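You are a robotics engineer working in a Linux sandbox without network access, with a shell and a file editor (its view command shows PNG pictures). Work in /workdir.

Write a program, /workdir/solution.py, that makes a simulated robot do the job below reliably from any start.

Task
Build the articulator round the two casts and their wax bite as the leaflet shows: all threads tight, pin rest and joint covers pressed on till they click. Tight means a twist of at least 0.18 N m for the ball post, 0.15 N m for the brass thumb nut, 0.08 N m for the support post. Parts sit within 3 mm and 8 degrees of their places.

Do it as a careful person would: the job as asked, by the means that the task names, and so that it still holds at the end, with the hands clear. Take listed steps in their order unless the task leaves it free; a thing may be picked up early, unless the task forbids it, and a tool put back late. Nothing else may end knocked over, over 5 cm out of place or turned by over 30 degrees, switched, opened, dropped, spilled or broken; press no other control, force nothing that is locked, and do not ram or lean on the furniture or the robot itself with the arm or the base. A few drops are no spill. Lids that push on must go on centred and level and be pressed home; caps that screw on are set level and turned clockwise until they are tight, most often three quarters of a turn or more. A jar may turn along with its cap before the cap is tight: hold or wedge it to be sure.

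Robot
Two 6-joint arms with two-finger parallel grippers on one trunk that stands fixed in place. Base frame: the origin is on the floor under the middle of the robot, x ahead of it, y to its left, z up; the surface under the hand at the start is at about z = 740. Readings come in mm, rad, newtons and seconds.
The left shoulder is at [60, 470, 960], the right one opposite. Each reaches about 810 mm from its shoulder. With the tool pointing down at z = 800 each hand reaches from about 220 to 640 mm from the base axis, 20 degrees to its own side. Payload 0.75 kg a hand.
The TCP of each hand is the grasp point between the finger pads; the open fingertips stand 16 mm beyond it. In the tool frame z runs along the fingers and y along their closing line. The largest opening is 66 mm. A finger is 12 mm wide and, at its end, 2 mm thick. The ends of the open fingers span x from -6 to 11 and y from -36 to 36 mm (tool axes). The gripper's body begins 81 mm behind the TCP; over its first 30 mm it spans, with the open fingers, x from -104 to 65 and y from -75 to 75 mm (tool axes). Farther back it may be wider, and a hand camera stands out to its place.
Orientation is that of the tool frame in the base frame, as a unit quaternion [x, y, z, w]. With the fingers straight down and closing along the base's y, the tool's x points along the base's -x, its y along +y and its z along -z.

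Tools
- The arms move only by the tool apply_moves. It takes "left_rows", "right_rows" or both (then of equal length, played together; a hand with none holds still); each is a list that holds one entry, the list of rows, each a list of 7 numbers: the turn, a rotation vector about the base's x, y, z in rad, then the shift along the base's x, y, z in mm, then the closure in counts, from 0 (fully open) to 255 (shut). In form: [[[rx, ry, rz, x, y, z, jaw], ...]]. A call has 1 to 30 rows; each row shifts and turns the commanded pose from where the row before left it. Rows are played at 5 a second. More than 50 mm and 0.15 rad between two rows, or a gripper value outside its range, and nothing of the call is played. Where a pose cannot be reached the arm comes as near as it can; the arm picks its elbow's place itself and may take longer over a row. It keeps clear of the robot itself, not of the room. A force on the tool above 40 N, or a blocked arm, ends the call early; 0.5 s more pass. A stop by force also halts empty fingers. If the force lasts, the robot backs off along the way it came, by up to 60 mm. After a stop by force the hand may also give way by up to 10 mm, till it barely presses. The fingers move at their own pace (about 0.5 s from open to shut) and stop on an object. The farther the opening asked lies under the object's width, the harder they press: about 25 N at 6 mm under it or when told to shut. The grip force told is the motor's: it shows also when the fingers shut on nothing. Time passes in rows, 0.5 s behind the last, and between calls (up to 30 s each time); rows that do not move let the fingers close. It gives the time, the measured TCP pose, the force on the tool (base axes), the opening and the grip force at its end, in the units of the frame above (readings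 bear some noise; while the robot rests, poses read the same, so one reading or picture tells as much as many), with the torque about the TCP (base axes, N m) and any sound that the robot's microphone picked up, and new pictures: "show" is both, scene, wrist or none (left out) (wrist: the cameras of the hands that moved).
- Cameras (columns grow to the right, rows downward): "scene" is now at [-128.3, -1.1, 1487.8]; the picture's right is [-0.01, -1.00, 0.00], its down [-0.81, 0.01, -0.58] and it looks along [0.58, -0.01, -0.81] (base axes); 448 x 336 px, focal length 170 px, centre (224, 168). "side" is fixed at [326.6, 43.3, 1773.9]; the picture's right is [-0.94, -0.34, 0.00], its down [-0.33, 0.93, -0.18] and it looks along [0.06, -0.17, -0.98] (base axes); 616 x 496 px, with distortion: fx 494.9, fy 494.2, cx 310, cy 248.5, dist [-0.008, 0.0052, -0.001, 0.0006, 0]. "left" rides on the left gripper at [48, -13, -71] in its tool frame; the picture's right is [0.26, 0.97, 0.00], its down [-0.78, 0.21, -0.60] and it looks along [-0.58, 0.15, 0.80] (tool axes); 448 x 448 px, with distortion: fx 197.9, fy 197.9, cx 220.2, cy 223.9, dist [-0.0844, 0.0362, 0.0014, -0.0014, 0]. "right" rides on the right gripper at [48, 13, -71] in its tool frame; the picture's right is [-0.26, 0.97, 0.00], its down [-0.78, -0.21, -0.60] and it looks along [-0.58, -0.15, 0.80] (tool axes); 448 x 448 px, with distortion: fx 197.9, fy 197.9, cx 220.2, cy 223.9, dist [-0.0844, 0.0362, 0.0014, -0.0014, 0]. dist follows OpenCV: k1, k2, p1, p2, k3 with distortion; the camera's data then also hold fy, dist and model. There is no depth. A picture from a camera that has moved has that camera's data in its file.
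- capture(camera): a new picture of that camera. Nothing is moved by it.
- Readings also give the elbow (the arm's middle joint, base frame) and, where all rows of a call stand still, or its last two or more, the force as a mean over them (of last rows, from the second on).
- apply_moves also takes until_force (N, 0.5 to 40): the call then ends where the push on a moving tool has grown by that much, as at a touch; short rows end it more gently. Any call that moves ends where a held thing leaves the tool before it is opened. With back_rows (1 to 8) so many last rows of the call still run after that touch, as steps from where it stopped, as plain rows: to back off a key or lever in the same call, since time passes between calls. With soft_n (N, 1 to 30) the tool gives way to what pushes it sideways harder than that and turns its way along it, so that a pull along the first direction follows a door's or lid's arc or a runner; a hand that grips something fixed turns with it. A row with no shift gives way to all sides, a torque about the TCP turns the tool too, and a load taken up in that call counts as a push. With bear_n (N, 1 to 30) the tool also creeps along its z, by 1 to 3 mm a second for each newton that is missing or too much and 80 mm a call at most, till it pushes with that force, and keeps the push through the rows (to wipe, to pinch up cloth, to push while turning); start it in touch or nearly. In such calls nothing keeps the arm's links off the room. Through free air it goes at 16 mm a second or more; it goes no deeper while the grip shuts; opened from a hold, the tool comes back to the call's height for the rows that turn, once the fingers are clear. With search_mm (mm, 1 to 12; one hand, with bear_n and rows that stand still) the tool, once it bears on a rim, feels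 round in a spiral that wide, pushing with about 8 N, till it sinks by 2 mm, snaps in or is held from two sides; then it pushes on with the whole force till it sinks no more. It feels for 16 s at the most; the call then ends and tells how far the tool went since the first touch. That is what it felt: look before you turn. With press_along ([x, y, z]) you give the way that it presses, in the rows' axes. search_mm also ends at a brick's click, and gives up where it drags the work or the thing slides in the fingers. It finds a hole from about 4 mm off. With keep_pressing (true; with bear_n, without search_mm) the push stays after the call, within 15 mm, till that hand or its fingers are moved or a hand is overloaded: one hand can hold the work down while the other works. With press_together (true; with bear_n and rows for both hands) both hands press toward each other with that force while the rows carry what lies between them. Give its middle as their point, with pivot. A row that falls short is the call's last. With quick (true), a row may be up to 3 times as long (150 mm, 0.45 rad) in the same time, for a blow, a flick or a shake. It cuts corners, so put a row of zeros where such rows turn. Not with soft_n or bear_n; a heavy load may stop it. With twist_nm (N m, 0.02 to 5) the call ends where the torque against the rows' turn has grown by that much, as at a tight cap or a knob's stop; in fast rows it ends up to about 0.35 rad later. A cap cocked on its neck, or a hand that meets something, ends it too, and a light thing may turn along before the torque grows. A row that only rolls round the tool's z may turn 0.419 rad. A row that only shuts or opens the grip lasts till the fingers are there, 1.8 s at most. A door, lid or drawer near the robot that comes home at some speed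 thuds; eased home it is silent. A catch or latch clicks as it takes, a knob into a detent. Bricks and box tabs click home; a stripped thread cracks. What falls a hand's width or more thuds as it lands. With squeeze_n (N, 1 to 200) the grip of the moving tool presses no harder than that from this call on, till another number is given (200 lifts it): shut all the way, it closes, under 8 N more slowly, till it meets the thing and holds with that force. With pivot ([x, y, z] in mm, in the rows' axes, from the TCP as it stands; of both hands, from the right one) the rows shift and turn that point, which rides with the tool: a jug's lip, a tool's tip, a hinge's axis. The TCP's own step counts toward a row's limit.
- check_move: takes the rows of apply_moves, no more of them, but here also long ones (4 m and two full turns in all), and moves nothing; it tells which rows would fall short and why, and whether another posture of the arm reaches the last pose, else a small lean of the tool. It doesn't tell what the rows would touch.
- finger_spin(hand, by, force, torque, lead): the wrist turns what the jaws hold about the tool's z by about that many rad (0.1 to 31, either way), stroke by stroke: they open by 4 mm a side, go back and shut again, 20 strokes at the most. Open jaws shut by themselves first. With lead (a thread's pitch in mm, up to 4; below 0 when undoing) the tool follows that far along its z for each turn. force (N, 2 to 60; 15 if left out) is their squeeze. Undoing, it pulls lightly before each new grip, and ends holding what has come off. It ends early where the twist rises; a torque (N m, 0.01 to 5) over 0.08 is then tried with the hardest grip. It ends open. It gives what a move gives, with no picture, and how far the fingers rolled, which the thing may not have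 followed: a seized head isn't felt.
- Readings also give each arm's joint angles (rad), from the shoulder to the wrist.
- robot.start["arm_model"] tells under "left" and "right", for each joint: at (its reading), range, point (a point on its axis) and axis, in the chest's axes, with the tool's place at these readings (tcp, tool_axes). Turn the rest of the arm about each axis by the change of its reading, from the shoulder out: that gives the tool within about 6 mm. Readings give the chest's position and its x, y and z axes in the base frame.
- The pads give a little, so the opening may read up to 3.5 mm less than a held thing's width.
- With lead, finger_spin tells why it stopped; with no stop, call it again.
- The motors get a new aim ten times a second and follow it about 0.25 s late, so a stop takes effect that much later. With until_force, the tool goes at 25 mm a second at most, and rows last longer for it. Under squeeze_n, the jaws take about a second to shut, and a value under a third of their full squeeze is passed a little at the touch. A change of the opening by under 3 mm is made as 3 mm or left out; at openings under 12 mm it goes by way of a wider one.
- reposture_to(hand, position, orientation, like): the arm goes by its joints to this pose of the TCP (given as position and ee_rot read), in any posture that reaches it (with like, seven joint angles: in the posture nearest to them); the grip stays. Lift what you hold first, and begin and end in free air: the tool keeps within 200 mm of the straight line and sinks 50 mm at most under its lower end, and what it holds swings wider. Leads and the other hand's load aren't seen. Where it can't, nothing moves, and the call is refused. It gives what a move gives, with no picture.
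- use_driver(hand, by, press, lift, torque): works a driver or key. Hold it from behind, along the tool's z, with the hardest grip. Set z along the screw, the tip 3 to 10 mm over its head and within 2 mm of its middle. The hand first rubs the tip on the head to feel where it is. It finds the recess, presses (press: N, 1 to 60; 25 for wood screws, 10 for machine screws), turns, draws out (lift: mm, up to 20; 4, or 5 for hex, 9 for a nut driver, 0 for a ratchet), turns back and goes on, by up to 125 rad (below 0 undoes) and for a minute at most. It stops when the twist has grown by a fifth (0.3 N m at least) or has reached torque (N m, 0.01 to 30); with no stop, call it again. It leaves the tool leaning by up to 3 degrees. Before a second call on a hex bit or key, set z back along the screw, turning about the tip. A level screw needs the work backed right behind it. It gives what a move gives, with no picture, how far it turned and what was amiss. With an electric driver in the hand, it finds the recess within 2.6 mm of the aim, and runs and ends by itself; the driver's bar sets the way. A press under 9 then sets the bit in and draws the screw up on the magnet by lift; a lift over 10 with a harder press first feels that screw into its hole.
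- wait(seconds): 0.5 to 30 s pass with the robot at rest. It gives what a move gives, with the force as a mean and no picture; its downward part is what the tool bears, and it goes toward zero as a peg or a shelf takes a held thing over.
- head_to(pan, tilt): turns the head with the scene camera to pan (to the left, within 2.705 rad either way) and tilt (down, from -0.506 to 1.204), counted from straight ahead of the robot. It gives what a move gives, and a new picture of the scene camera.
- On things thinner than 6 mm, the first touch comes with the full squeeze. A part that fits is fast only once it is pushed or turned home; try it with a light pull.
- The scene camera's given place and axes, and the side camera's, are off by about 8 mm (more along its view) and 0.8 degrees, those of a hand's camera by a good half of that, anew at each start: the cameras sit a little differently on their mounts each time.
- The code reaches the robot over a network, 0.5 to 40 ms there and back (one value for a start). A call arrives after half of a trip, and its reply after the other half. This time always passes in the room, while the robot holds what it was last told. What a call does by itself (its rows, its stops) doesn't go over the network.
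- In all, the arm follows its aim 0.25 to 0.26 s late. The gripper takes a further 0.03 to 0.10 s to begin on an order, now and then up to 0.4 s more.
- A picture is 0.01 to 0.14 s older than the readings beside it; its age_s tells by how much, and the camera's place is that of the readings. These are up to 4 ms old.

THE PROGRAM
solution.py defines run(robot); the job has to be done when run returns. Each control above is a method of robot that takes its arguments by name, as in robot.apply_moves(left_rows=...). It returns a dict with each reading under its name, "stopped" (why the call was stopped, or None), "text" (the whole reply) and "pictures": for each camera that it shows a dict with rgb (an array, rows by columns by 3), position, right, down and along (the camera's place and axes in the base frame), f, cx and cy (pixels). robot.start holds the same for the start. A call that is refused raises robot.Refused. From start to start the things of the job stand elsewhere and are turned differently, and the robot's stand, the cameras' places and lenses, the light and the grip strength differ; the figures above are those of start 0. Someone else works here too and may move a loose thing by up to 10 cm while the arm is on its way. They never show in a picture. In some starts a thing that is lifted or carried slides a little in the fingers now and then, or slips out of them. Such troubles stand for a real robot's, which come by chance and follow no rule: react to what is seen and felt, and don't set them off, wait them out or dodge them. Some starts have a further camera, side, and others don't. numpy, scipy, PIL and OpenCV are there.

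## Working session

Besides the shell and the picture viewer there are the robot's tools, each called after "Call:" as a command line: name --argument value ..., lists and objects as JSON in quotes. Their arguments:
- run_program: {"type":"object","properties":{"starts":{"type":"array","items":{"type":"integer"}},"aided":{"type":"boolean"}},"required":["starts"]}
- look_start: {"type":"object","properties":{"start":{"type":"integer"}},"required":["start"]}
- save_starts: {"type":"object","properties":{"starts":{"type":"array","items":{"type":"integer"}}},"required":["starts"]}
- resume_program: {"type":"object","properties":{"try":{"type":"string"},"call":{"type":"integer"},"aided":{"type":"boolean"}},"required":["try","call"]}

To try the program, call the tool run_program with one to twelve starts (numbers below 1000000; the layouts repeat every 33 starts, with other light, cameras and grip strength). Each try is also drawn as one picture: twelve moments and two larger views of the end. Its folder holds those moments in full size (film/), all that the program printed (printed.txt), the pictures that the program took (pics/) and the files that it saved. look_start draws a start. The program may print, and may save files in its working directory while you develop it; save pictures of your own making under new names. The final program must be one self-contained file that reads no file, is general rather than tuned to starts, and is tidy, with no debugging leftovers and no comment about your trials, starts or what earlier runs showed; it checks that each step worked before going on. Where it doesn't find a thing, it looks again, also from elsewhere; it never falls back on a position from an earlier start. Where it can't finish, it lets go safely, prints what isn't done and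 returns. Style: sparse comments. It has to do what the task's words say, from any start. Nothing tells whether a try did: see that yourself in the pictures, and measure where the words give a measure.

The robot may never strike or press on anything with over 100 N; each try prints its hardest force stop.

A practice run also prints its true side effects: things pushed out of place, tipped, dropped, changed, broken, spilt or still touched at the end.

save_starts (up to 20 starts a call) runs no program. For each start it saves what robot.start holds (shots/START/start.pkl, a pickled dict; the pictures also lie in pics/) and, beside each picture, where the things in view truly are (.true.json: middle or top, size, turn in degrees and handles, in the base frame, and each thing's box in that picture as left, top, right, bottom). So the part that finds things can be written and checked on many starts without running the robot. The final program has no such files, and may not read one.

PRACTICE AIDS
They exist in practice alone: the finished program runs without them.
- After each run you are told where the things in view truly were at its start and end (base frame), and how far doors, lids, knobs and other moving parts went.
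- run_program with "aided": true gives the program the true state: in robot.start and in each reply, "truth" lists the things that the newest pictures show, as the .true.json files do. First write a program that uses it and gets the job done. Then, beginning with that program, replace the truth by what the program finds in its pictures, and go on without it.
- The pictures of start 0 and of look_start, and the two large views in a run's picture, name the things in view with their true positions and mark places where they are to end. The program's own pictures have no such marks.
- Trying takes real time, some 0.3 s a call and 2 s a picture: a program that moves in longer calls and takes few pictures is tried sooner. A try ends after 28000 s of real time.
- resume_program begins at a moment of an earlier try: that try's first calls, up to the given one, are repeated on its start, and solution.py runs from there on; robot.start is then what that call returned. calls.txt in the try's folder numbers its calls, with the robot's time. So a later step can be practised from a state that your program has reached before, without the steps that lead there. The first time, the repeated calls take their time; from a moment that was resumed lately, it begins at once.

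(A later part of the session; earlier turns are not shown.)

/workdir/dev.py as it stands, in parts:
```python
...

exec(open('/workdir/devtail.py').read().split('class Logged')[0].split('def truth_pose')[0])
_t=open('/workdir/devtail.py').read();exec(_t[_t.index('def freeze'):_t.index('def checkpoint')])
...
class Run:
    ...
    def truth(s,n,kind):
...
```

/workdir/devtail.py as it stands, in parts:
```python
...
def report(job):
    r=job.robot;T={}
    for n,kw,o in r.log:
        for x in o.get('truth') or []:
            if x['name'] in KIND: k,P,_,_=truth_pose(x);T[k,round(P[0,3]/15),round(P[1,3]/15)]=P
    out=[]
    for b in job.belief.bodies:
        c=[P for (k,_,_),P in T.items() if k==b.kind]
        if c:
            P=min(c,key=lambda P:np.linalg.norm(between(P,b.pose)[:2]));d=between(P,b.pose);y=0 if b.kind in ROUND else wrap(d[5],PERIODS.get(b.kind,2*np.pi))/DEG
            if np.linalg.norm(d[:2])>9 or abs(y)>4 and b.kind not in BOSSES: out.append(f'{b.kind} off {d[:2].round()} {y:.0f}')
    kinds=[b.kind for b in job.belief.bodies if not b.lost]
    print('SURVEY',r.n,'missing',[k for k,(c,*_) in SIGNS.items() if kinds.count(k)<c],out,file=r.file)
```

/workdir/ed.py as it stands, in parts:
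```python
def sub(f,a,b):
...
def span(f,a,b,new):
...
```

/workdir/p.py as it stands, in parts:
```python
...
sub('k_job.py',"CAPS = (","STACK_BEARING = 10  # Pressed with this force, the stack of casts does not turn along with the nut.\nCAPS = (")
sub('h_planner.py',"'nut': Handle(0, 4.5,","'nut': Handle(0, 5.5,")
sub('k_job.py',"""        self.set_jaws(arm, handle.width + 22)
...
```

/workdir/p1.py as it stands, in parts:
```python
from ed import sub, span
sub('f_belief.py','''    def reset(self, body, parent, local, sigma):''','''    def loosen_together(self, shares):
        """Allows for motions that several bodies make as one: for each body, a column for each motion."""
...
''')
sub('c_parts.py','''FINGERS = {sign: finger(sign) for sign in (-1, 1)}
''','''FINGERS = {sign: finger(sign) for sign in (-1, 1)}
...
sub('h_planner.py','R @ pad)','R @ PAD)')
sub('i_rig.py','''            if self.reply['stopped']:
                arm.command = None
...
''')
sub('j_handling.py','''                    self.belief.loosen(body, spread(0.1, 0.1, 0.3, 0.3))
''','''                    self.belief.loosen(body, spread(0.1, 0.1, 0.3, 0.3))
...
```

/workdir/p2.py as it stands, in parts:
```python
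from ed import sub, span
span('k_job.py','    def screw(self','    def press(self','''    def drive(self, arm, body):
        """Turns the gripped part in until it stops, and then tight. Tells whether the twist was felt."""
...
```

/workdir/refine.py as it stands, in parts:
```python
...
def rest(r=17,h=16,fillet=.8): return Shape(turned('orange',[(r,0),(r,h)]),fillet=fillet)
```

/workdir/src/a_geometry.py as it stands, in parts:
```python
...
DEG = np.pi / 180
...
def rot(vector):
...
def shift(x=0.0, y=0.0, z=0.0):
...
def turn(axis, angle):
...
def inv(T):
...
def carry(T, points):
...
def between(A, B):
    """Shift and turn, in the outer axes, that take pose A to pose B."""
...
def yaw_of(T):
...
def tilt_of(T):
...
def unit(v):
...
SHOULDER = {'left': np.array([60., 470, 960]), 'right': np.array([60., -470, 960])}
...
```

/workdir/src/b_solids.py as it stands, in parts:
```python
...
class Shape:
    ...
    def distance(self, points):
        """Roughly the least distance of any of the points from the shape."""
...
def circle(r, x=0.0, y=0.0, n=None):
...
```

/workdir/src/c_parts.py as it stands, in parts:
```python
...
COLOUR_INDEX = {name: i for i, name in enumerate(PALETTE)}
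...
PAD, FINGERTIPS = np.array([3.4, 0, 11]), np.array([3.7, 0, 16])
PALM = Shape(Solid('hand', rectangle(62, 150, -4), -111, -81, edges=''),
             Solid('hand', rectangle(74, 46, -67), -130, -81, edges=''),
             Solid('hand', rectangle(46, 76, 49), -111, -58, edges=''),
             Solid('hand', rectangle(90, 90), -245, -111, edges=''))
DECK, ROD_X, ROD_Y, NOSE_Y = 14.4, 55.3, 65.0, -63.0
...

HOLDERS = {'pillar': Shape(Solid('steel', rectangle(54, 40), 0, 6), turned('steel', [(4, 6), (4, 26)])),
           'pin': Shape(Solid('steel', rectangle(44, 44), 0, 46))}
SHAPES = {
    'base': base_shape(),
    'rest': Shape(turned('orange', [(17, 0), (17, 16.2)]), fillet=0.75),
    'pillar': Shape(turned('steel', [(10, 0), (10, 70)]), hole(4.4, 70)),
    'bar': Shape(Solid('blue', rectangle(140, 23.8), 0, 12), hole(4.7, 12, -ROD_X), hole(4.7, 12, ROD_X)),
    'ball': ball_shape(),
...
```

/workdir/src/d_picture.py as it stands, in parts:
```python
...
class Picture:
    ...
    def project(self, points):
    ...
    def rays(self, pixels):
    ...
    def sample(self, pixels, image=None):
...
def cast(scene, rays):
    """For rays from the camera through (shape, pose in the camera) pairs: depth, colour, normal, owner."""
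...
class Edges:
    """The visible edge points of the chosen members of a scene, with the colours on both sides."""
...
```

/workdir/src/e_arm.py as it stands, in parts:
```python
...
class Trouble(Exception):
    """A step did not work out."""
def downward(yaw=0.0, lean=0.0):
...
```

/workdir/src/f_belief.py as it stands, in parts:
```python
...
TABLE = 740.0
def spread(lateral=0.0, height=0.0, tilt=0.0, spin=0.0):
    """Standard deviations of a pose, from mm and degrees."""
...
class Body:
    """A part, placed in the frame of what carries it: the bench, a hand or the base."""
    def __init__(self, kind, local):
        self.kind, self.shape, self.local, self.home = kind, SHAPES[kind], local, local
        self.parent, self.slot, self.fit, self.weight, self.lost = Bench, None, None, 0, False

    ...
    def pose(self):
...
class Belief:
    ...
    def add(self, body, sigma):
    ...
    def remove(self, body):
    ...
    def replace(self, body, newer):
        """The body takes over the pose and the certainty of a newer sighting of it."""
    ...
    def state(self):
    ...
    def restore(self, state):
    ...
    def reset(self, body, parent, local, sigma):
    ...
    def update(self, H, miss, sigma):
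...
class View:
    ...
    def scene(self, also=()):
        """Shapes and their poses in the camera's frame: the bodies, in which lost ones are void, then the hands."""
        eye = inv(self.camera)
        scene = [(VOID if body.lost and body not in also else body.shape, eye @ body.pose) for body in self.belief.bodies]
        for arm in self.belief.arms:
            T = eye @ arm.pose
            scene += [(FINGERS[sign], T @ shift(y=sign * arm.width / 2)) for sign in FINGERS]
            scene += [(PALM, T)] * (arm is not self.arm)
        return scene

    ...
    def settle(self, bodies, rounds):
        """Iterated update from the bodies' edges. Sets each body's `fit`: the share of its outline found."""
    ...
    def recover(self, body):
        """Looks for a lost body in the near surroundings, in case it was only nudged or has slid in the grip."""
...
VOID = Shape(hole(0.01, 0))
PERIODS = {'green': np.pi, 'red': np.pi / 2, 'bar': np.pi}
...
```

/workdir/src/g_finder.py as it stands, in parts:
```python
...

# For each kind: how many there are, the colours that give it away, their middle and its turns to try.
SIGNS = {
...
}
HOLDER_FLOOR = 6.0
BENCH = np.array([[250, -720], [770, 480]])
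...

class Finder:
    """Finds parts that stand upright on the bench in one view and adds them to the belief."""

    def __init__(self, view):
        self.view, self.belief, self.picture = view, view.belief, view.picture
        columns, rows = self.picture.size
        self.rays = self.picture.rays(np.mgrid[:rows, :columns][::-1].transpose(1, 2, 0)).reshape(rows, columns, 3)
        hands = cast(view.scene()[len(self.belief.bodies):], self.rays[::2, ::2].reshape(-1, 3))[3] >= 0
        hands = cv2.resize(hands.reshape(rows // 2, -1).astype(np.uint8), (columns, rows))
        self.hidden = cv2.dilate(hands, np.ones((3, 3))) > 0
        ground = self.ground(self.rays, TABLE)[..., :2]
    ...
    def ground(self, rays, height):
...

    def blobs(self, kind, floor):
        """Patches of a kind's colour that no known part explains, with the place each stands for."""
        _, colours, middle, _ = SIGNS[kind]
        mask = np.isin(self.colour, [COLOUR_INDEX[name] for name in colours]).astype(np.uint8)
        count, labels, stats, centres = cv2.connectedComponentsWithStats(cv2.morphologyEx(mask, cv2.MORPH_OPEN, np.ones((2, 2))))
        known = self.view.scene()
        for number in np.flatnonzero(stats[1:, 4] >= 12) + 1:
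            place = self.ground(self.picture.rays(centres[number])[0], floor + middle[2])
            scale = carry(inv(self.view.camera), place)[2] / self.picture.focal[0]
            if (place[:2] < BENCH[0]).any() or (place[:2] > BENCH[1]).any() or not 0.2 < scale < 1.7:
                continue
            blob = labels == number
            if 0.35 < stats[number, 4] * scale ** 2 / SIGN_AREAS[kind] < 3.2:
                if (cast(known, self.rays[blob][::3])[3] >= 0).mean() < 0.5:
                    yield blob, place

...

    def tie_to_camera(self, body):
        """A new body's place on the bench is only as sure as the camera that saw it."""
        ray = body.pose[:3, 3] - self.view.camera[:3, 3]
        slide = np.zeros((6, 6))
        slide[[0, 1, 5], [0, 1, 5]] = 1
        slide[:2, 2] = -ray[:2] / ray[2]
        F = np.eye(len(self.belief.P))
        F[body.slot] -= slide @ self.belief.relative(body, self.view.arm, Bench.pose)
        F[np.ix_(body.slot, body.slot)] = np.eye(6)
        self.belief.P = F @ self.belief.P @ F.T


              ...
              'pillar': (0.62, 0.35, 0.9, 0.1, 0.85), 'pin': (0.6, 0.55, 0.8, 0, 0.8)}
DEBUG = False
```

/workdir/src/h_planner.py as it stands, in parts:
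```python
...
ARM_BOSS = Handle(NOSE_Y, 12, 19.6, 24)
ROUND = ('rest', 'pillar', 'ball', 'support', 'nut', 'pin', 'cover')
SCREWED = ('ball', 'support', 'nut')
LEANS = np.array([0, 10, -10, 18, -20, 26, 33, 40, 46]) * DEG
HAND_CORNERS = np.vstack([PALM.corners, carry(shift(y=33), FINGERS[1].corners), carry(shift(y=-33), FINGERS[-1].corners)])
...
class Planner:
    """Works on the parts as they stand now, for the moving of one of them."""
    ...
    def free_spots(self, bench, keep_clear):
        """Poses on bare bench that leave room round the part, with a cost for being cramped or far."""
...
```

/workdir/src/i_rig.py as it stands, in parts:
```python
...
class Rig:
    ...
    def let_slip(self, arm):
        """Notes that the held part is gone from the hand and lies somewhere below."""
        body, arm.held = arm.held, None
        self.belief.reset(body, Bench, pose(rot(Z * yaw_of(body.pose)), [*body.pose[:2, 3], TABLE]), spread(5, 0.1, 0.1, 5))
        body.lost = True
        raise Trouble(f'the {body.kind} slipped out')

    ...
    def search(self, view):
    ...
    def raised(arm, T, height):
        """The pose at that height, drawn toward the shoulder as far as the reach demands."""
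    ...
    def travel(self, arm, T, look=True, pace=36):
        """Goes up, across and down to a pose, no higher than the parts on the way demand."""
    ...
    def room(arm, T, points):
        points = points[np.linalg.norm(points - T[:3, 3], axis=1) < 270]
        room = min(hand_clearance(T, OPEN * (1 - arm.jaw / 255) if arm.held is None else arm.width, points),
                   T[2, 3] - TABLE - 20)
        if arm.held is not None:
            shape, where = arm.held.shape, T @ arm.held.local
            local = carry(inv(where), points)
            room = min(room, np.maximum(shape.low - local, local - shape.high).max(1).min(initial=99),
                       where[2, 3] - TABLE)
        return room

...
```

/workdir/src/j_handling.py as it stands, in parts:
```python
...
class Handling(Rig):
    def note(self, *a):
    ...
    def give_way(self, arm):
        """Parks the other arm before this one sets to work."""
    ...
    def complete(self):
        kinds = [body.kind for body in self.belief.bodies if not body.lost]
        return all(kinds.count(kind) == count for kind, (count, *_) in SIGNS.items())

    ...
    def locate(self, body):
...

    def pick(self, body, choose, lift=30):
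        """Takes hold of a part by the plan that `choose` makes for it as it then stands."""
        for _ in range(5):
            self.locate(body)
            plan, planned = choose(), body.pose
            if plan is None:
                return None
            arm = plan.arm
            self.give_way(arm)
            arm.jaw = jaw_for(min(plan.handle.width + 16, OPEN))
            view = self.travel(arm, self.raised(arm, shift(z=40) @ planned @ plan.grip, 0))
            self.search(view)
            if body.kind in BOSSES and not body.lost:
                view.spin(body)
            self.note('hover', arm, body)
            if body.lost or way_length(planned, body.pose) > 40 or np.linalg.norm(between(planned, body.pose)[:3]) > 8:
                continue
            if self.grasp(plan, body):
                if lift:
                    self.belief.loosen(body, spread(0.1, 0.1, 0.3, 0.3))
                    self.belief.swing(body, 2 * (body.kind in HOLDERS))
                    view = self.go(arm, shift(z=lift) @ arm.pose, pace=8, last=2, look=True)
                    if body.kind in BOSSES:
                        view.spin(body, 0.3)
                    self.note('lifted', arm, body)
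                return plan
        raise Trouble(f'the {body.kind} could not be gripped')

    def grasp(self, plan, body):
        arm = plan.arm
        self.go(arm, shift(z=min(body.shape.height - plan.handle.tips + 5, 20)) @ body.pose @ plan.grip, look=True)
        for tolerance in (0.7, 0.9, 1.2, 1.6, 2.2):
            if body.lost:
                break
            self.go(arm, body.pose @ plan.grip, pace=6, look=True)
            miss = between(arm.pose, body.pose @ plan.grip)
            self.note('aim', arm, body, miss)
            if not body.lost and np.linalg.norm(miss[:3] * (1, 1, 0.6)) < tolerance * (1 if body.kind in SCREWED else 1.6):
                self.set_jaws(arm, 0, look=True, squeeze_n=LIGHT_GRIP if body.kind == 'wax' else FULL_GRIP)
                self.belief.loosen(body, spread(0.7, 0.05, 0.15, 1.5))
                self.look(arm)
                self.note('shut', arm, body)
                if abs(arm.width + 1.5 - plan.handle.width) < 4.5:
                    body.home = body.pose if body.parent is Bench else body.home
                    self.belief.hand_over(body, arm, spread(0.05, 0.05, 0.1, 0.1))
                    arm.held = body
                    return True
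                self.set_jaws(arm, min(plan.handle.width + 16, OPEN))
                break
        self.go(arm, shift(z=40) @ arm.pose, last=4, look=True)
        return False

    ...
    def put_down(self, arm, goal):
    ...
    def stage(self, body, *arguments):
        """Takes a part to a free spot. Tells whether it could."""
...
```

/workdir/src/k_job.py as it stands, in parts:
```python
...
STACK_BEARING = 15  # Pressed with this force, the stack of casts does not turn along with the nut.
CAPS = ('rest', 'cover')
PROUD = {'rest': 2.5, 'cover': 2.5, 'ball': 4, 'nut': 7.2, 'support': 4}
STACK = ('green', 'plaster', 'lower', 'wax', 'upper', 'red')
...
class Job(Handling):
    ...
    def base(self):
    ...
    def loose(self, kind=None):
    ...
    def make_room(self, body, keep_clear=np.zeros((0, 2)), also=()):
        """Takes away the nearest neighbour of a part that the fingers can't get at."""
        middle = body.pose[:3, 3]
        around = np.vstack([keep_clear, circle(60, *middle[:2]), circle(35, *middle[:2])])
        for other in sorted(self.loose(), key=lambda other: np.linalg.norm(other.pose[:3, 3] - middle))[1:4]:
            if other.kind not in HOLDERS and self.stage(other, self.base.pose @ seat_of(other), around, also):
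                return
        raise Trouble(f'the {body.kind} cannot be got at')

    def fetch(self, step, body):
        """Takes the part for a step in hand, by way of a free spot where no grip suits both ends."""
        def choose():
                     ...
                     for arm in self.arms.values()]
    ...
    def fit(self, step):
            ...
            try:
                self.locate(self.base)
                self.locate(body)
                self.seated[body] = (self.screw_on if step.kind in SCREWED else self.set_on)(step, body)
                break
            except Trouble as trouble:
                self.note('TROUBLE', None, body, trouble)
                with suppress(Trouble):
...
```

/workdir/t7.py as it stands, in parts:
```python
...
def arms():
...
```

View /workdir/v/a.png

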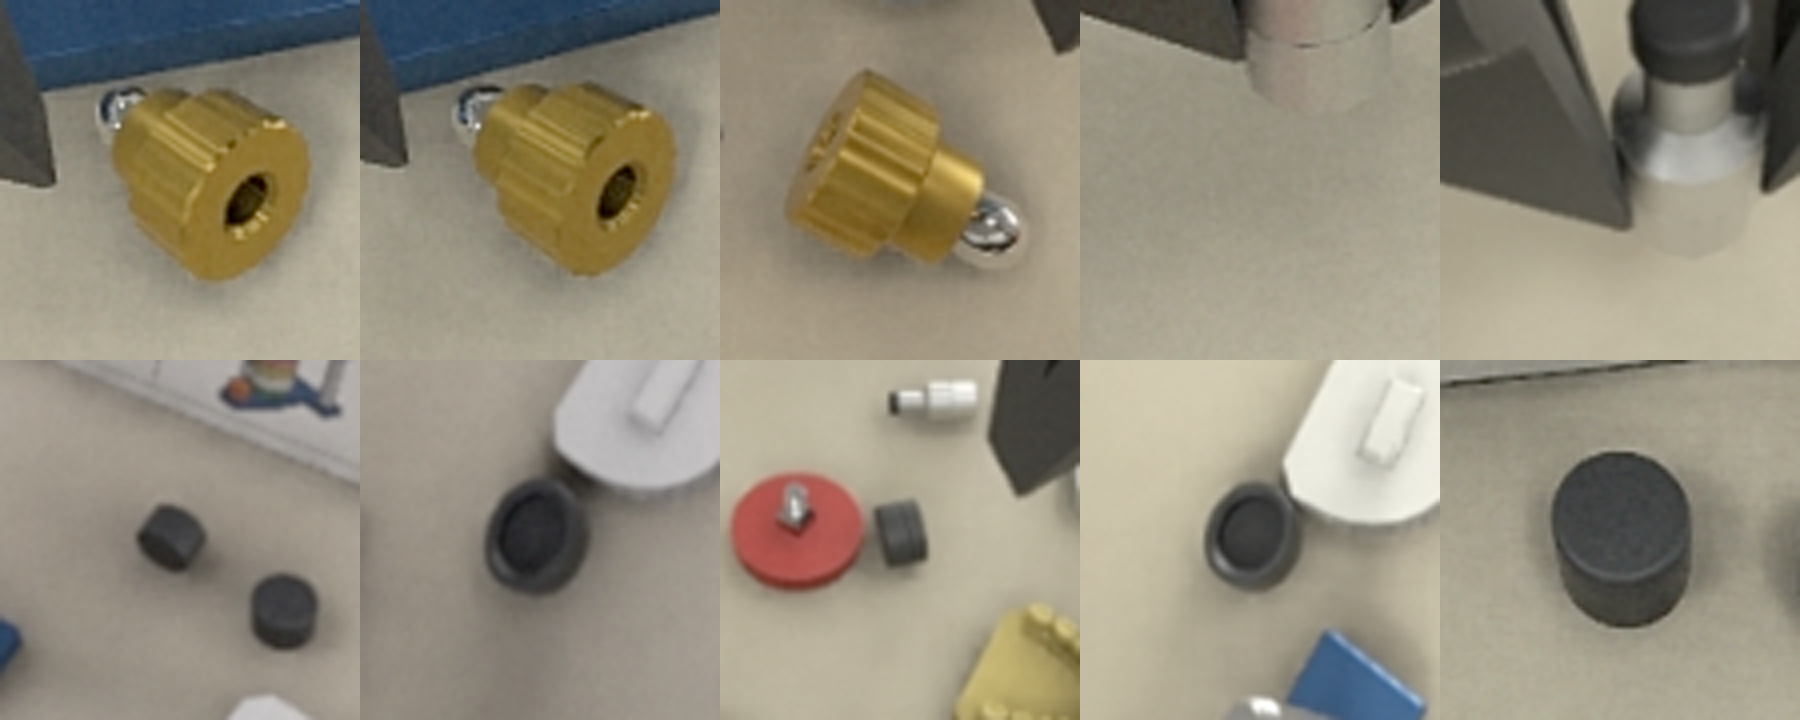

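```bash
cd /workdir; cat > p3.py <<'E'
from ed import sub, span
span('g_finder.py','# For each kind: how many','HOLDER_FLOOR','''# What gives a part away: its colours, their middle and their area. Then how many turns and which tilts to try,
# and the least marks for a find: outline found, colour overlap, share in view, bench round it, no foreign colour.
Sign = namedtuple('Sign', 'colours middle area turns tilts marks', defaults=[1, [0], (0.65, 0.6, 0.6, 0.45, 0.8)])
BRASS, STEEL = ['brass', 'yellow'], ['white', 'black']
SIGNS = {
    'green': Sign(['green'], (0, 0, 8), 2500), 'red': Sign(['red'], (0, 0, 7), 2400),
    'rest': Sign(['orange'], (0, 0, 9), 1100), 'upper': Sign(['sky'], (0, 2, 18), 2900, 24),
    'lower': Sign(BRASS, (0, 2, 11), 2900, 24), 'wax': Sign(['pink'], (0, -3, 6), 1700, 24),
    'base': Sign(['blue'], (0, 14, 10), 12500, 120), 'bar': Sign(['blue'], (0, 0, 7), 3800, 60),
    'arm': Sign(['blue'], (0, 27, 6), 7500, 120),
    'plaster': Sign(['white'], (0, 2, 12), 2700, 24, marks=(0.52, 0.68, 0.8, 0.6, 0.9)),
    'nut': Sign(BRASS, (0, 0, 7), 800), 'ball': Sign(BRASS, (0, 0, 9), 650), 'cover': Sign(['black'], (0, 0, 8), 700),
    'pin': Sign(['red'], (0, 0, 121), 350, marks=(0.6, 0.55, 0.8, 0, 0.8)),
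    'pillar': Sign(['black'], (0, 0, 70), 55, marks=(0.62, 0.35, 0.9, 0.1, 0.85)),
    'support': Sign(['black'], (0, 0, 38), 110, marks=(0.62, 0.3, 0.9, 0.75, 0.9)),
}
LYING = {kind: SIGNS[kind]._replace(turns=24, tilts=[90]) for kind in ('rest', 'nut', 'cover')}
LYING.update(ball=Sign(BRASS, (0, 0, 10), 600, 24, [90, 112]),
             pin=Sign(['red'], (0, 0, 121), 350, 120, [87], (0.5, 0.5, 0.6, 0, 0.7)),
             pillar=Sign(STEEL, (0, 0, 35), 1200, 48, [90], (0.5, 0.3, 0.8, 0.2, 0.8)),
             support=Sign(STEEL, (0, 0, 18), 450, 24, [90], (0.55, 0.35, 0.8, 0.4, 0.8)))
BUILT_BASE = Sign(['orange'], (0, NOSE_Y, 24), 1100, 120)
COUNTS = {kind: 2 if kind in ('plaster', 'ball', 'cover', 'pillar') else 1 for kind in SIGNS}
''')
sub('g_finder.py','''class Finder:
    """Finds parts that stand upright on the bench in one view and adds them to the belief."""
''','''def resting(shape, yaw, tilt, floor=TABLE):
    """The pose over the origin in which a part, tilted about its x, touches the floor."""
    R = rot(Z * yaw) @ rot(X * tilt)
    return pose(R, Z * (floor - (shape.corners @ R[2]).min()))


class Finder:
    """Finds parts on the bench in one view and adds them to the belief."""
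''')
span('g_finder.py','    def blobs(self','    def tie_to_camera','''    def blobs(self, sign):
        """Patches of a sign's colours that no known part explains, each with the ray through its middle."""
        mask = np.isin(self.colour, [COLOUR_INDEX[name] for name in sign.colours]).astype(np.uint8)
        mask = cv2.morphologyEx(mask, cv2.MORPH_OPEN, np.ones((2, 2)))
        _, labels, stats, centres = cv2.connectedComponentsWithStats(mask)
        known = self.view.scene()
        for number in np.flatnonzero(stats[1:, 4] >= 12) + 1:
            ray = self.picture.rays(centres[number])[0]
            place = self.ground(ray, TABLE + (10 if sign.tilts[0] else sign.middle[2]))
            scale = carry(inv(self.view.camera), place)[2] / self.picture.focal[0]
            if (place[:2] < BENCH[0]).any() or (place[:2] > BENCH[1]).any() or not 0.2 < scale < 1.7:
                continue
            blob = labels == number
            if 0.35 < stats[number, 4] * scale ** 2 / sign.area < 3.2:
                if (cast(known, self.rays[blob][::3])[3] >= 0).mean() < 0.5:
                    yield blob, ray

    def floor(self, kind, sign, ray):
        """The height of what the part stands on: the bench, or its holder."""
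        place = self.ground(ray, TABLE + HOLDER_FLOOR + sign.middle[2])
        gaps = [np.linalg.norm((holder.mean(0) - place)[:2]) for holder in self.belief.fixtures]
        return TABLE + HOLDER_FLOOR * (kind in HOLDERS and not sign.tilts[0] and min(gaps, default=0) < 20)

    def plans(self, kind, sign, blob, ray):
        """Poses worth trying: a flat part's plan is matched to the blob, others are turned on the spot."""
        yaws = np.arange(sign.turns) * PERIODS.get(kind, 2 * np.pi) / sign.turns - np.pi / 2
        if sign.colours != ['blue']:
            poses = [resting(SHAPES[kind], yaw, tilt * DEG, self.floor(kind, sign, ray))
                     for yaw, tilt in product(yaws, sign.tilts)]
            return [pose(p=self.ground(ray, carry(T, sign.middle)[2]) - carry(T, sign.middle)) @ T for T in poses]
        grid = self.ground(ray, TABLE + sign.middle[2]) + 2 * np.mgrid[:1, -90:91, -90:91][::-1, 0].transpose(1, 2, 0)
        pixels = self.picture.project(carry(inv(self.view.camera), grid))
        evidence = self.picture.sample(pixels, np.where(self.hidden, 0, blob * 2 - 1.0)) * self.picture.inside(pixels, 0)
        found = []
        for yaw in yaws:
            T, plan = turn(Z, yaw) @ pose(p=np.negative(sign.middle)), np.zeros((121, 121), np.float32)
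            for solid in SHAPES[kind].solids:
                cv2.fillConvexPoly(plan, cv2.convexHull(np.int32(carry(T, solid.corners)[:, :2] * 8 + 960)), 1, 8, 4)
            _, score, _, at = cv2.minMaxLoc(cv2.matchTemplate(np.float32(evidence), plan, cv2.TM_CCORR))
            found.append((score, pose(p=grid[at[1] + 60, at[0] + 60]) @ T))
        return [T for _, T in sorted(found, key=lambda entry: -entry[0])[:5]]

    def best_pose(self, kind, sign, blob, ray):
        camera, hands = self.view.camera, self.view.scene()[len(self.belief.bodies):]
        best = 0, None
        for T in self.plans(kind, sign, blob, ray):
            place = carry(T, sign.middle)
            reach = int(np.clip(40 * SHAPES[kind].high[0] / carry(inv(camera), place)[2], 6 if sign.tilts[0] else 3, 8))
            shifts = np.mgrid[-reach:reach + 1, -reach:reach + 1].reshape(2, -1).T
            edges = Edges(self.picture, [(SHAPES[kind], inv(camera) @ T)] + hands, [0])
            if len(edges.owner) >= 10:
                score = edges.search(shifts)
                if score.max() > best[0]:
                    pixel = self.picture.project(carry(inv(camera), place)) + shifts[score.argmax()]
                    best = score.max(), pose(p=self.ground(self.picture.rays(pixel)[0], place[2]) - place) @ T
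        return best

    def agreement(self, body, sign, blob):
        """Overlap of the blob with the body's colour, share in view, share of bench round it, share of its own colours."""
        scene = self.view.scene()
        corners = self.picture.project(carry(scene[self.belief.bodies.index(body)][1], body.shape.corners))
        low, high = np.clip([corners.min(0) - 8, corners.max(0) + 9], 0, self.picture.size).astype(int)
        box = np.s_[low[1]:high[1], low[0]:high[0]]
        size = self.colour[box].shape
        if not min(size):
            return 0, 0, 0, 0
        _, colour, _, owner = cast(scene, self.rays[box].reshape(-1, 3))
        own = (owner == self.belief.bodies.index(body)).reshape(size)
        names = sign.colours + ['hole'] * (body.kind == 'pillar') + ['steel'] * (sign.colours == STEEL)
        drawn = own & np.isin(colour, [COLOUR_INDEX[name] for name in names]).reshape(size)
        overlap = (drawn & blob[box]).sum() / max(drawn.sum() + (blob.sum() - (own & blob[box]).sum()), 1)
        inside = self.picture.inside(corners, 0)
        seen = inside.sum() - self.hidden[tuple(corners[inside].astype(int).T[::-1])].sum()
        ring = cv2.dilate(np.uint8(own), np.ones((13, 13))) > cv2.dilate(np.uint8(own), np.ones((5, 5)))
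        ring &= (owner < 0).reshape(size)
        dull = [COLOUR_INDEX[name] for name in names + ['table', 'white', 'black', 'hand']]
        foreign = (own & ~np.isin(self.colour[box], dull)).sum() / max(own.sum(), 1)
        bench = (self.colour[box][ring] == COLOUR_INDEX['table']).sum() / max(ring.sum(), 1)
        return overlap, seen / len(corners), bench, 1 - foreign

    def try_out(self, kind, sign, T, blob):
        """Adds a part at this pose to the belief and fits it. Returns it with its marks."""
        body = Body(kind, T)
        self.belief.add(body, spread(2, 1.5, 4, 8) if sign.tilts[0] else spread(2, 0.1, 0.1, 8))
        self.tie_to_camera(body)
        self.view.settle([body], 5)
        return body, np.r_[body.fit or 0, self.agreement(body, sign, blob)]

    def find(self, kind, fallen):
        """Adds the most convincing new part of this kind to the belief and returns it, or None."""
        passed, before = [], self.belief.state()
        for sign in (SIGNS[kind], LYING[kind]) if fallen else (SIGNS[kind],):
            for blob, ray in self.blobs(sign):
                score, T = self.best_pose(kind, sign, blob, ray)
                if score > 0.3:
                    body, marks = self.try_out(kind, sign, T, blob)
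                    if DEBUG: print('   try', kind, np.round(body.pose[:2, 3]), round(np.arccos(body.pose[2, 2]) / DEG), round(score, 2), marks)
                    self.belief.remove(body)
                    self.belief.restore(before)
                    if (marks > sign.marks).all():
                        passed.append((score + fallen * marks[:2].sum(), sign, T, blob))
        return self.try_out(kind, *max(passed, key=itemgetter(0))[1:])[0] if passed else None

    def which_end(self, cap, earlier):
        """Turns a cap end over end where its dark hollow shows at the wrong end, or else by how it lay earlier."""
        T, radius, height = inv(self.view.camera) @ cap.pose, cap.shape.high[0], cap.shape.height
        facing = -unit(T[:3, 3]) @ T[:3, 2]
        rings = [np.c_[circle(r, n=20), np.full(20, height * (facing > 0))] for r in (3.5, radius - 2)]
        middle, rim = np.median(self.picture.sample(self.picture.project(carry(T, rings)), self.picture.soft[..., 0]), 1)
        if DEBUG: print('   end', round(facing, 2), round(rim - middle, 2))
        if (rim - middle > 0.2) == (facing > 0) if abs(facing) > 0.35 else cap.pose[:3, 2] @ earlier[:3, 2] < 0:
            cap.local = cap.local @ shift(z=height) @ turn(X, np.pi)

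    def find_built(self, base):
        """Looks for a base that has parts on it, by its pin rest."""
        for blob, ray in list(self.blobs(BUILT_BASE)):
            before, (score, T) = self.belief.state(), self.best_pose('base', BUILT_BASE, blob, ray)
            if base.lost and score > 0.15:
                self.belief.reset(base, Bench, T, spread(1, 0.1, 0.1, 1))
                self.tie_to_camera(base)
                self.view.recover(base)
                if base.lost:
                    self.belief.restore(before)

    def find_missing(self):
        """Looks for every kind of which a part is unknown or lost. A find takes the nearest lost one's place."""
        for body in self.belief.bodies:
            if body.lost and any(other.parent is body for other in self.belief.bodies):
                self.find_built(body)
        for kind, count in COUNTS.items():
            while True:
                own = [body for body in self.belief.bodies if body.kind == kind]
                lost = [body for body in own if body.lost and not isinstance(body.parent, Arm)]
                new = self.find(kind, any(body.fallen for body in lost)) if lost or len(own) < count else None
                if new is None:
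                    break
                lost.sort(key=lambda body: np.linalg.norm(between(body.pose, new.pose)[:3]))
                if len(own) == count or (lost and np.linalg.norm(between(lost[0].pose, new.pose)[:3]) < 20):
                    if lost[0].fallen and kind in CAPS:
                        self.which_end(new, lost[0].pose)
                    self.belief.replace(lost[0], new)

''')
span('g_finder.py','\n\nSIGN_AREAS',None,'\n\nDEBUG = False\n')
sub('k_job.py',"CAPS = ('rest', 'cover')\n",'')
sub('h_planner.py',"ROUND = ('rest', 'pillar', 'ball', 'support', 'nut', 'pin', 'cover')\nSCREWED = ('ball', 'support', 'nut')\n",'')
sub('c_parts.py',"HOLDERS = {","SCREWED, CAPS = ('ball', 'support', 'nut'), ('rest', 'cover')\nROUND = (*SCREWED, *CAPS, 'pillar', 'pin')\nHOLDERS = {")
sub('j_handling.py',"for kind, (count, *_) in SIGNS.items())","for kind, count in COUNTS.items())")
sub('/workdir/devtail.py',"for k,(c,*_) in SIGNS.items()","for k,c in COUNTS.items()")
sub('f_belief.py',"self.parent, self.slot, self.fit, self.weight, self.lost = Bench, None, None, 0, False","self.parent, self.slot, self.fit, self.weight = Bench, None, None, 0\n        self.lost = self.fallen = False")
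sub('f_belief.py','''        scene = [(VOID if body.lost and body not in also else body.shape, eye @ body.pose) for body in self.belief.bodies]
''','''        lost = [body for body in self.belief.bodies if body.lost]
        scene = [(VOID if (body in lost or body.parent in lost) and body not in also else body.shape, eye @ body.pose)
                 for body in self.belief.bodies]
''')
sub('i_rig.py','''        self.belief.reset(body, Bench, pose(rot(Z * yaw_of(body.pose)), [*body.pose[:2, 3], TABLE]), spread(5, 0.1, 0.1, 5))
        body.lost = True
''','''        floor = body.home[2, 3] if np.linalg.norm((body.pose - body.home)[:2, 3]) < 12 else TABLE
        self.belief.reset(body, Bench, pose(rot(Z * yaw_of(body.pose)), [*body.pose[:2, 3], floor]), spread(5, 0.1, 0.1, 5))
        body.lost, body.fallen = True, body.kind in ROUND
''')
sub('i_rig.py','''                   T[2, 3] - TABLE - 20)''','''                   T[2, 3] - TABLE - 20, carry(T, PALM.corners)[:, 2].min() - TABLE)''')
sub('j_handling.py',"body.home = body.pose if body.parent is Bench else body.home","body.home = body.pose if body.parent is Bench and not body.fallen else body.home")
open('src/h_planner.py','a').write('''

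class Righting(Planner):
    """Plans for a round part that has fallen over: the fingers close level and may lean any way to its axis."""

    def grips(self, upright):
        for lean in np.arange(-180, 180, 8) * DEG:
            R = downward(np.pi / 2, lean)
            yield pose(R, Z * (self.handle.tips + 3) - R @ PAD), 0

    def cost(self, arm, T, lift):
        if abs(T[2, 1]) > 0.132 or T[2, 2] > -0.45:
            return np.inf
        return super().cost(arm, T, lift) + 3 * tilt_of(T) ** 2 + 10 * abs(T[2, 1])

    def poses(self, place, tilt):
        """The part resting at that place with this tilt, turned every way that keeps it clear of the others."""
        shape = self.body.shape
        near = self.points[np.linalg.norm(self.points - place, axis=1) < 120]
        for yaw in np.arange(0, 360, 30 if tilt else 360) * DEG:
            T = resting(shape, yaw, tilt * DEG, place[2])
            T = shift(*(place - carry(T, Z * shape.height / 2))[:2]) @ T
            if not tilt or shape.distance(carry(inv(T), near)) > 12:
                yield T

    def to_any(self, picks, goals):
        plans = [plan._replace(way=[goal @ plan.spin]) for goal in goals for arm in picks
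                 if (plan := self.plan(arm, picks[arm], goal))]
        return min(plans, key=itemgetter(0), default=None)

    def upright(self, picks, places):
        """A plan that sets the part down so nearly upright that it settles on its foot, or None."""
        for tilt, place in product(SETTLES_FROM.get(self.body.kind, (0, 15, 30)), places):
            if plan := self.to_any(picks, self.poses(place, tilt)):
                return plan
        return None

    def next_move(self, arms, bench):
        """A plan that stands the part up, or else lays it where that can be done next."""
        places = [spot[:3, 3] for _, spot in self.free_spots(bench, np.zeros((0, 2)))]
        places = [place for k, place in enumerate(places) if k % 4 == 0][:25]
        home = [self.body.home[:3, 3]] * (self.body.kind == 'pin')
        picks = {arm: self.picks(arm, self.body.pose) for arm in arms}
        if not any(picks.values()):
            return None
        if plan := self.upright(picks, home or places):
            return plan
        for place in places:
            for T in self.poses(place, 90):
                if plan := self.to_any(picks, [T]):
                    later = T @ turn(X, (LYING[self.body.kind].tilts[-1] - 90) * DEG)
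                    if self.upright({arm: self.picks(arm, later) for arm in arms}, home or [place]):
                        return plan
        return None
''')
sub('h_planner.py',"LEANS = ","SETTLES_FROM = {'pin': [0], 'pillar': [0], 'support': [0, 12]}\nLEANS = ")
sub('j_handling.py','''    def pick(self''','''    def examine(self, body):
        """Looks from close by at a part that has fallen, to see which way up it is."""
        for swing in (0, 0.8, -0.8):
            self.locate(body)
            middle = carry(body.pose, Z * body.shape.height / 2)
            arm = min(self.arms.values(), key=lambda arm: np.linalg.norm(middle - SHOULDER[arm.side]))
            x, y, _ = middle - SHOULDER[arm.side]
            R = downward(np.arctan2(y, x), np.clip(np.hypot(x, y) - 500, 0, 160) / 4 * DEG) @ rot(Z * swing)
            T, points = pose(R, middle - 70 * R[:, 2]), Planner(self.belief, None).points
            arm.jaw = 0
            while self.room(arm, self.raised(arm, T, 0), points) < 18:
                T = T @ shift(z=-10)
            self.give_way(arm)
            view = self.travel(arm, self.raised(arm, T, 0))
            body.lost = True
            self.search(view)
            self.note('examined', arm, body, np.arccos(body.pose[2, 2]) / DEG, body.lost)
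            if not body.lost:
                return
        self.locate(body)

    def pick(self''')
sub('k_job.py','''    def fetch(self''','''    def stand_up(self, body):
        """Turns a part that has fallen upright again."""
        for _ in range(8):
            self.examine(body)
            if body.pose[2, 2] > 0.97:
                body.fallen = False
                return
            plan = self.pick(body, lambda: Righting(self.belief, body).next_move(self.belief.arms, self.bench), lift=45)
            if plan:
                self.put_down(plan.arm, plan.way[-1])
            else:
                self.make_room(body)
        raise Trouble(f'the {body.kind} could not be stood up again')

    def fetch(self''')
sub('k_job.py','''                self.locate(self.base)
                self.locate(body)
''','''                self.locate(self.base)
                self.locate(body)
                for part in self.loose():
                    if part.fallen and part.parent is Bench:
                        self.stand_up(part)
''')
sub('k_job.py',"if other.kind not in HOLDERS and self.stage(","if other.kind not in HOLDERS and not other.fallen and self.stage(")
E
python p3.py; cat > t23.py <<'E'
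from dev import *
import dev
s=sys.argv[1];r=Run(s);kinds=sys.argv[2].split(',');dev.DEBUG=len(sys.argv)>4
ns=[l[0] for l in r.L][-7:] if sys.argv[3]=='last' else map(int,sys.argv[3].split(','))
for n in ns:
    v=r.view(n,True);t0=time.time()
    own=[b for b in v.belief.bodies if b.kind in kinds]
    for b in own: b.lost=b.fallen=True
    Finder(v).find_missing();txt=''
    for b in own:
        if not b.lost:
            m=carry(b.pose,Z*b.shape.height/2);t=r.truth(n,b.kind)
            txt+=f' | {b.kind} {m.round().astype(int)} t{np.arccos(b.pose[2,2])/DEG:.0f} h{np.arctan2(b.pose[1,2],b.pose[0,2])/DEG:.0f} f{b.fit:.2f}'
            if t: x=min(t,key=lambda x:np.linalg.norm(x['centre']-m));txt+=f' T{np.array(x["centre"]).astype(int)} t{x["tilt"]}'
    print(s[4:],n,f'{time.time()-t0:.0f}s',txt)
E
for s in 0 10 11 12; do python t23.py 025_start$s ball,support,pillar,pin,cover last; done
```

```text
start0 149 1s 
start0 150 1s  | cover [ 689 -368  749] t0 h-143 f1.00 | support [ 669 -425  750] t89 h60 f0.60
start0 151 2s  | cover [ 689 -368  748] t0 h-169 f1.00 | support [ 662 -419  749] t89 h32 f0.72 | cover [ 702 -324  748] t0 h-166 f1.00
start0 152 1s 
start0 153 2s  | ball [ 455 -151  750] t111 h46 f0.96 T[ 458 -148  750] t112 | ball [377 -83 750] t114 h20 f0.97 T[381 -81 750] t112
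start0 156 2s  | ball [ 455 -152  750] t114 h46 f0.80 T[ 458 -148  750] t112 | ball [378 -83 752] t94 h32 f0.71 T[381 -81 750] t112
start0 157 1s 
start10 227 1s 
start10 228 1s  | cover [ 603 -275  748] t180 h39 f0.99
start10 229 2s  | support [ 669 -439  749] t91 h-164 f0.72 | cover [ 654 -232  753] t85 h2 f0.94 | cover [ 603 -275  749] t180 h-18 f0.82
start10 230 1s  | cover [ 602 -276  748] t180 h-47 f0.94
start10 231 1s  | ball [ 318 -203  753] t88 h-128 f0.81 T[ 318 -203  753] t90
start10 234 2s  | pillar [474 189 781] t0 h-45 f0.79 T[476 185 781] t0 | pillar [547 177 781] t0 h84 f0.64 T[528 185 781] t0
start10 235 2s  | pillar [474 189 781] t0 h-62 f0.77 T[476 185 781] t0 | pillar [527 189 781] t0 h-64 f0.79 T[528 185 781] t0
start11 179 1s 
start11 180 1s 
start11 181 2s  | support [ 663 -492  749] t90 h180 f0.74 | cover [ 666 -239  748] t0 h171 f0.97 | cover [ 651 -374  748] t0 h166 f1.00
start11 182 1s 
start11 183 2s  | ball [ 298 -133  751] t109 h-118 f0.96 T[ 300 -131  750] t112 | ball [ 403 -131  751] t110 h-135 f0.92 T[ 406 -129  750] t112
start11 186 4s  | pin [580 184 811] t0 h-81 f0.92 T[580 184 812] t0 | pillar [473 184 781] t0 h-81 f0.76 T[476 185 781] t0 | pillar [525 184 781] t0 h-73 f0.84 T[528 185 781] t0
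start11 187 2s  | pin [579 184 811] t0 h-74 f0.88 T[580 184 812] t0 | pillar [474 184 781] t0 h-110 f0.75 T[476 185 781] t0 | pillar [526 184 781] t0 h-83 f0.84 T[528 185 781] t0
start12 173 1s 
start12 174 2s  | support [ 562 -548  749] t89 h26 f0.64 | cover [ 550 -465  752] t87 h-146 f0.85 | cover [ 588 -289  748] t180 h-4 f0.93
start12 175 3s  | support [ 562 -548  748] t90 h24 f0.82 | cover [ 551 -465  752] t85 h38 f0.83 | cover [ 588 -288  749] t180 h-17 f0.79
start12 176 2s  | cover [ 550 -464  753] t84 h-147 f0.74
start12 177 2s  | ball [393  15 750] t113 h-97 f0.87 T[394  18 750] t112 | ball [ 337 -122  758] t0 h-51 f0.85 T[ 338 -118  758] t0
start12 180 2s  | ball [393  14 751] t111 h-97 f0.80 T[394  18 750] t112 | pillar [271 121 750] t90 h90 f0.63 T[476 185 781] t0 | pillar [474 182 781] t0 h54 f0.74 T[476 185 781] t0
start12 181 2s  | pillar [475 182 781] t0 h-114 f0.78 T[476 185 781] t0 | pillar [526 182 781] t0 h-64 f0.76 T[528 185 781] t0
```

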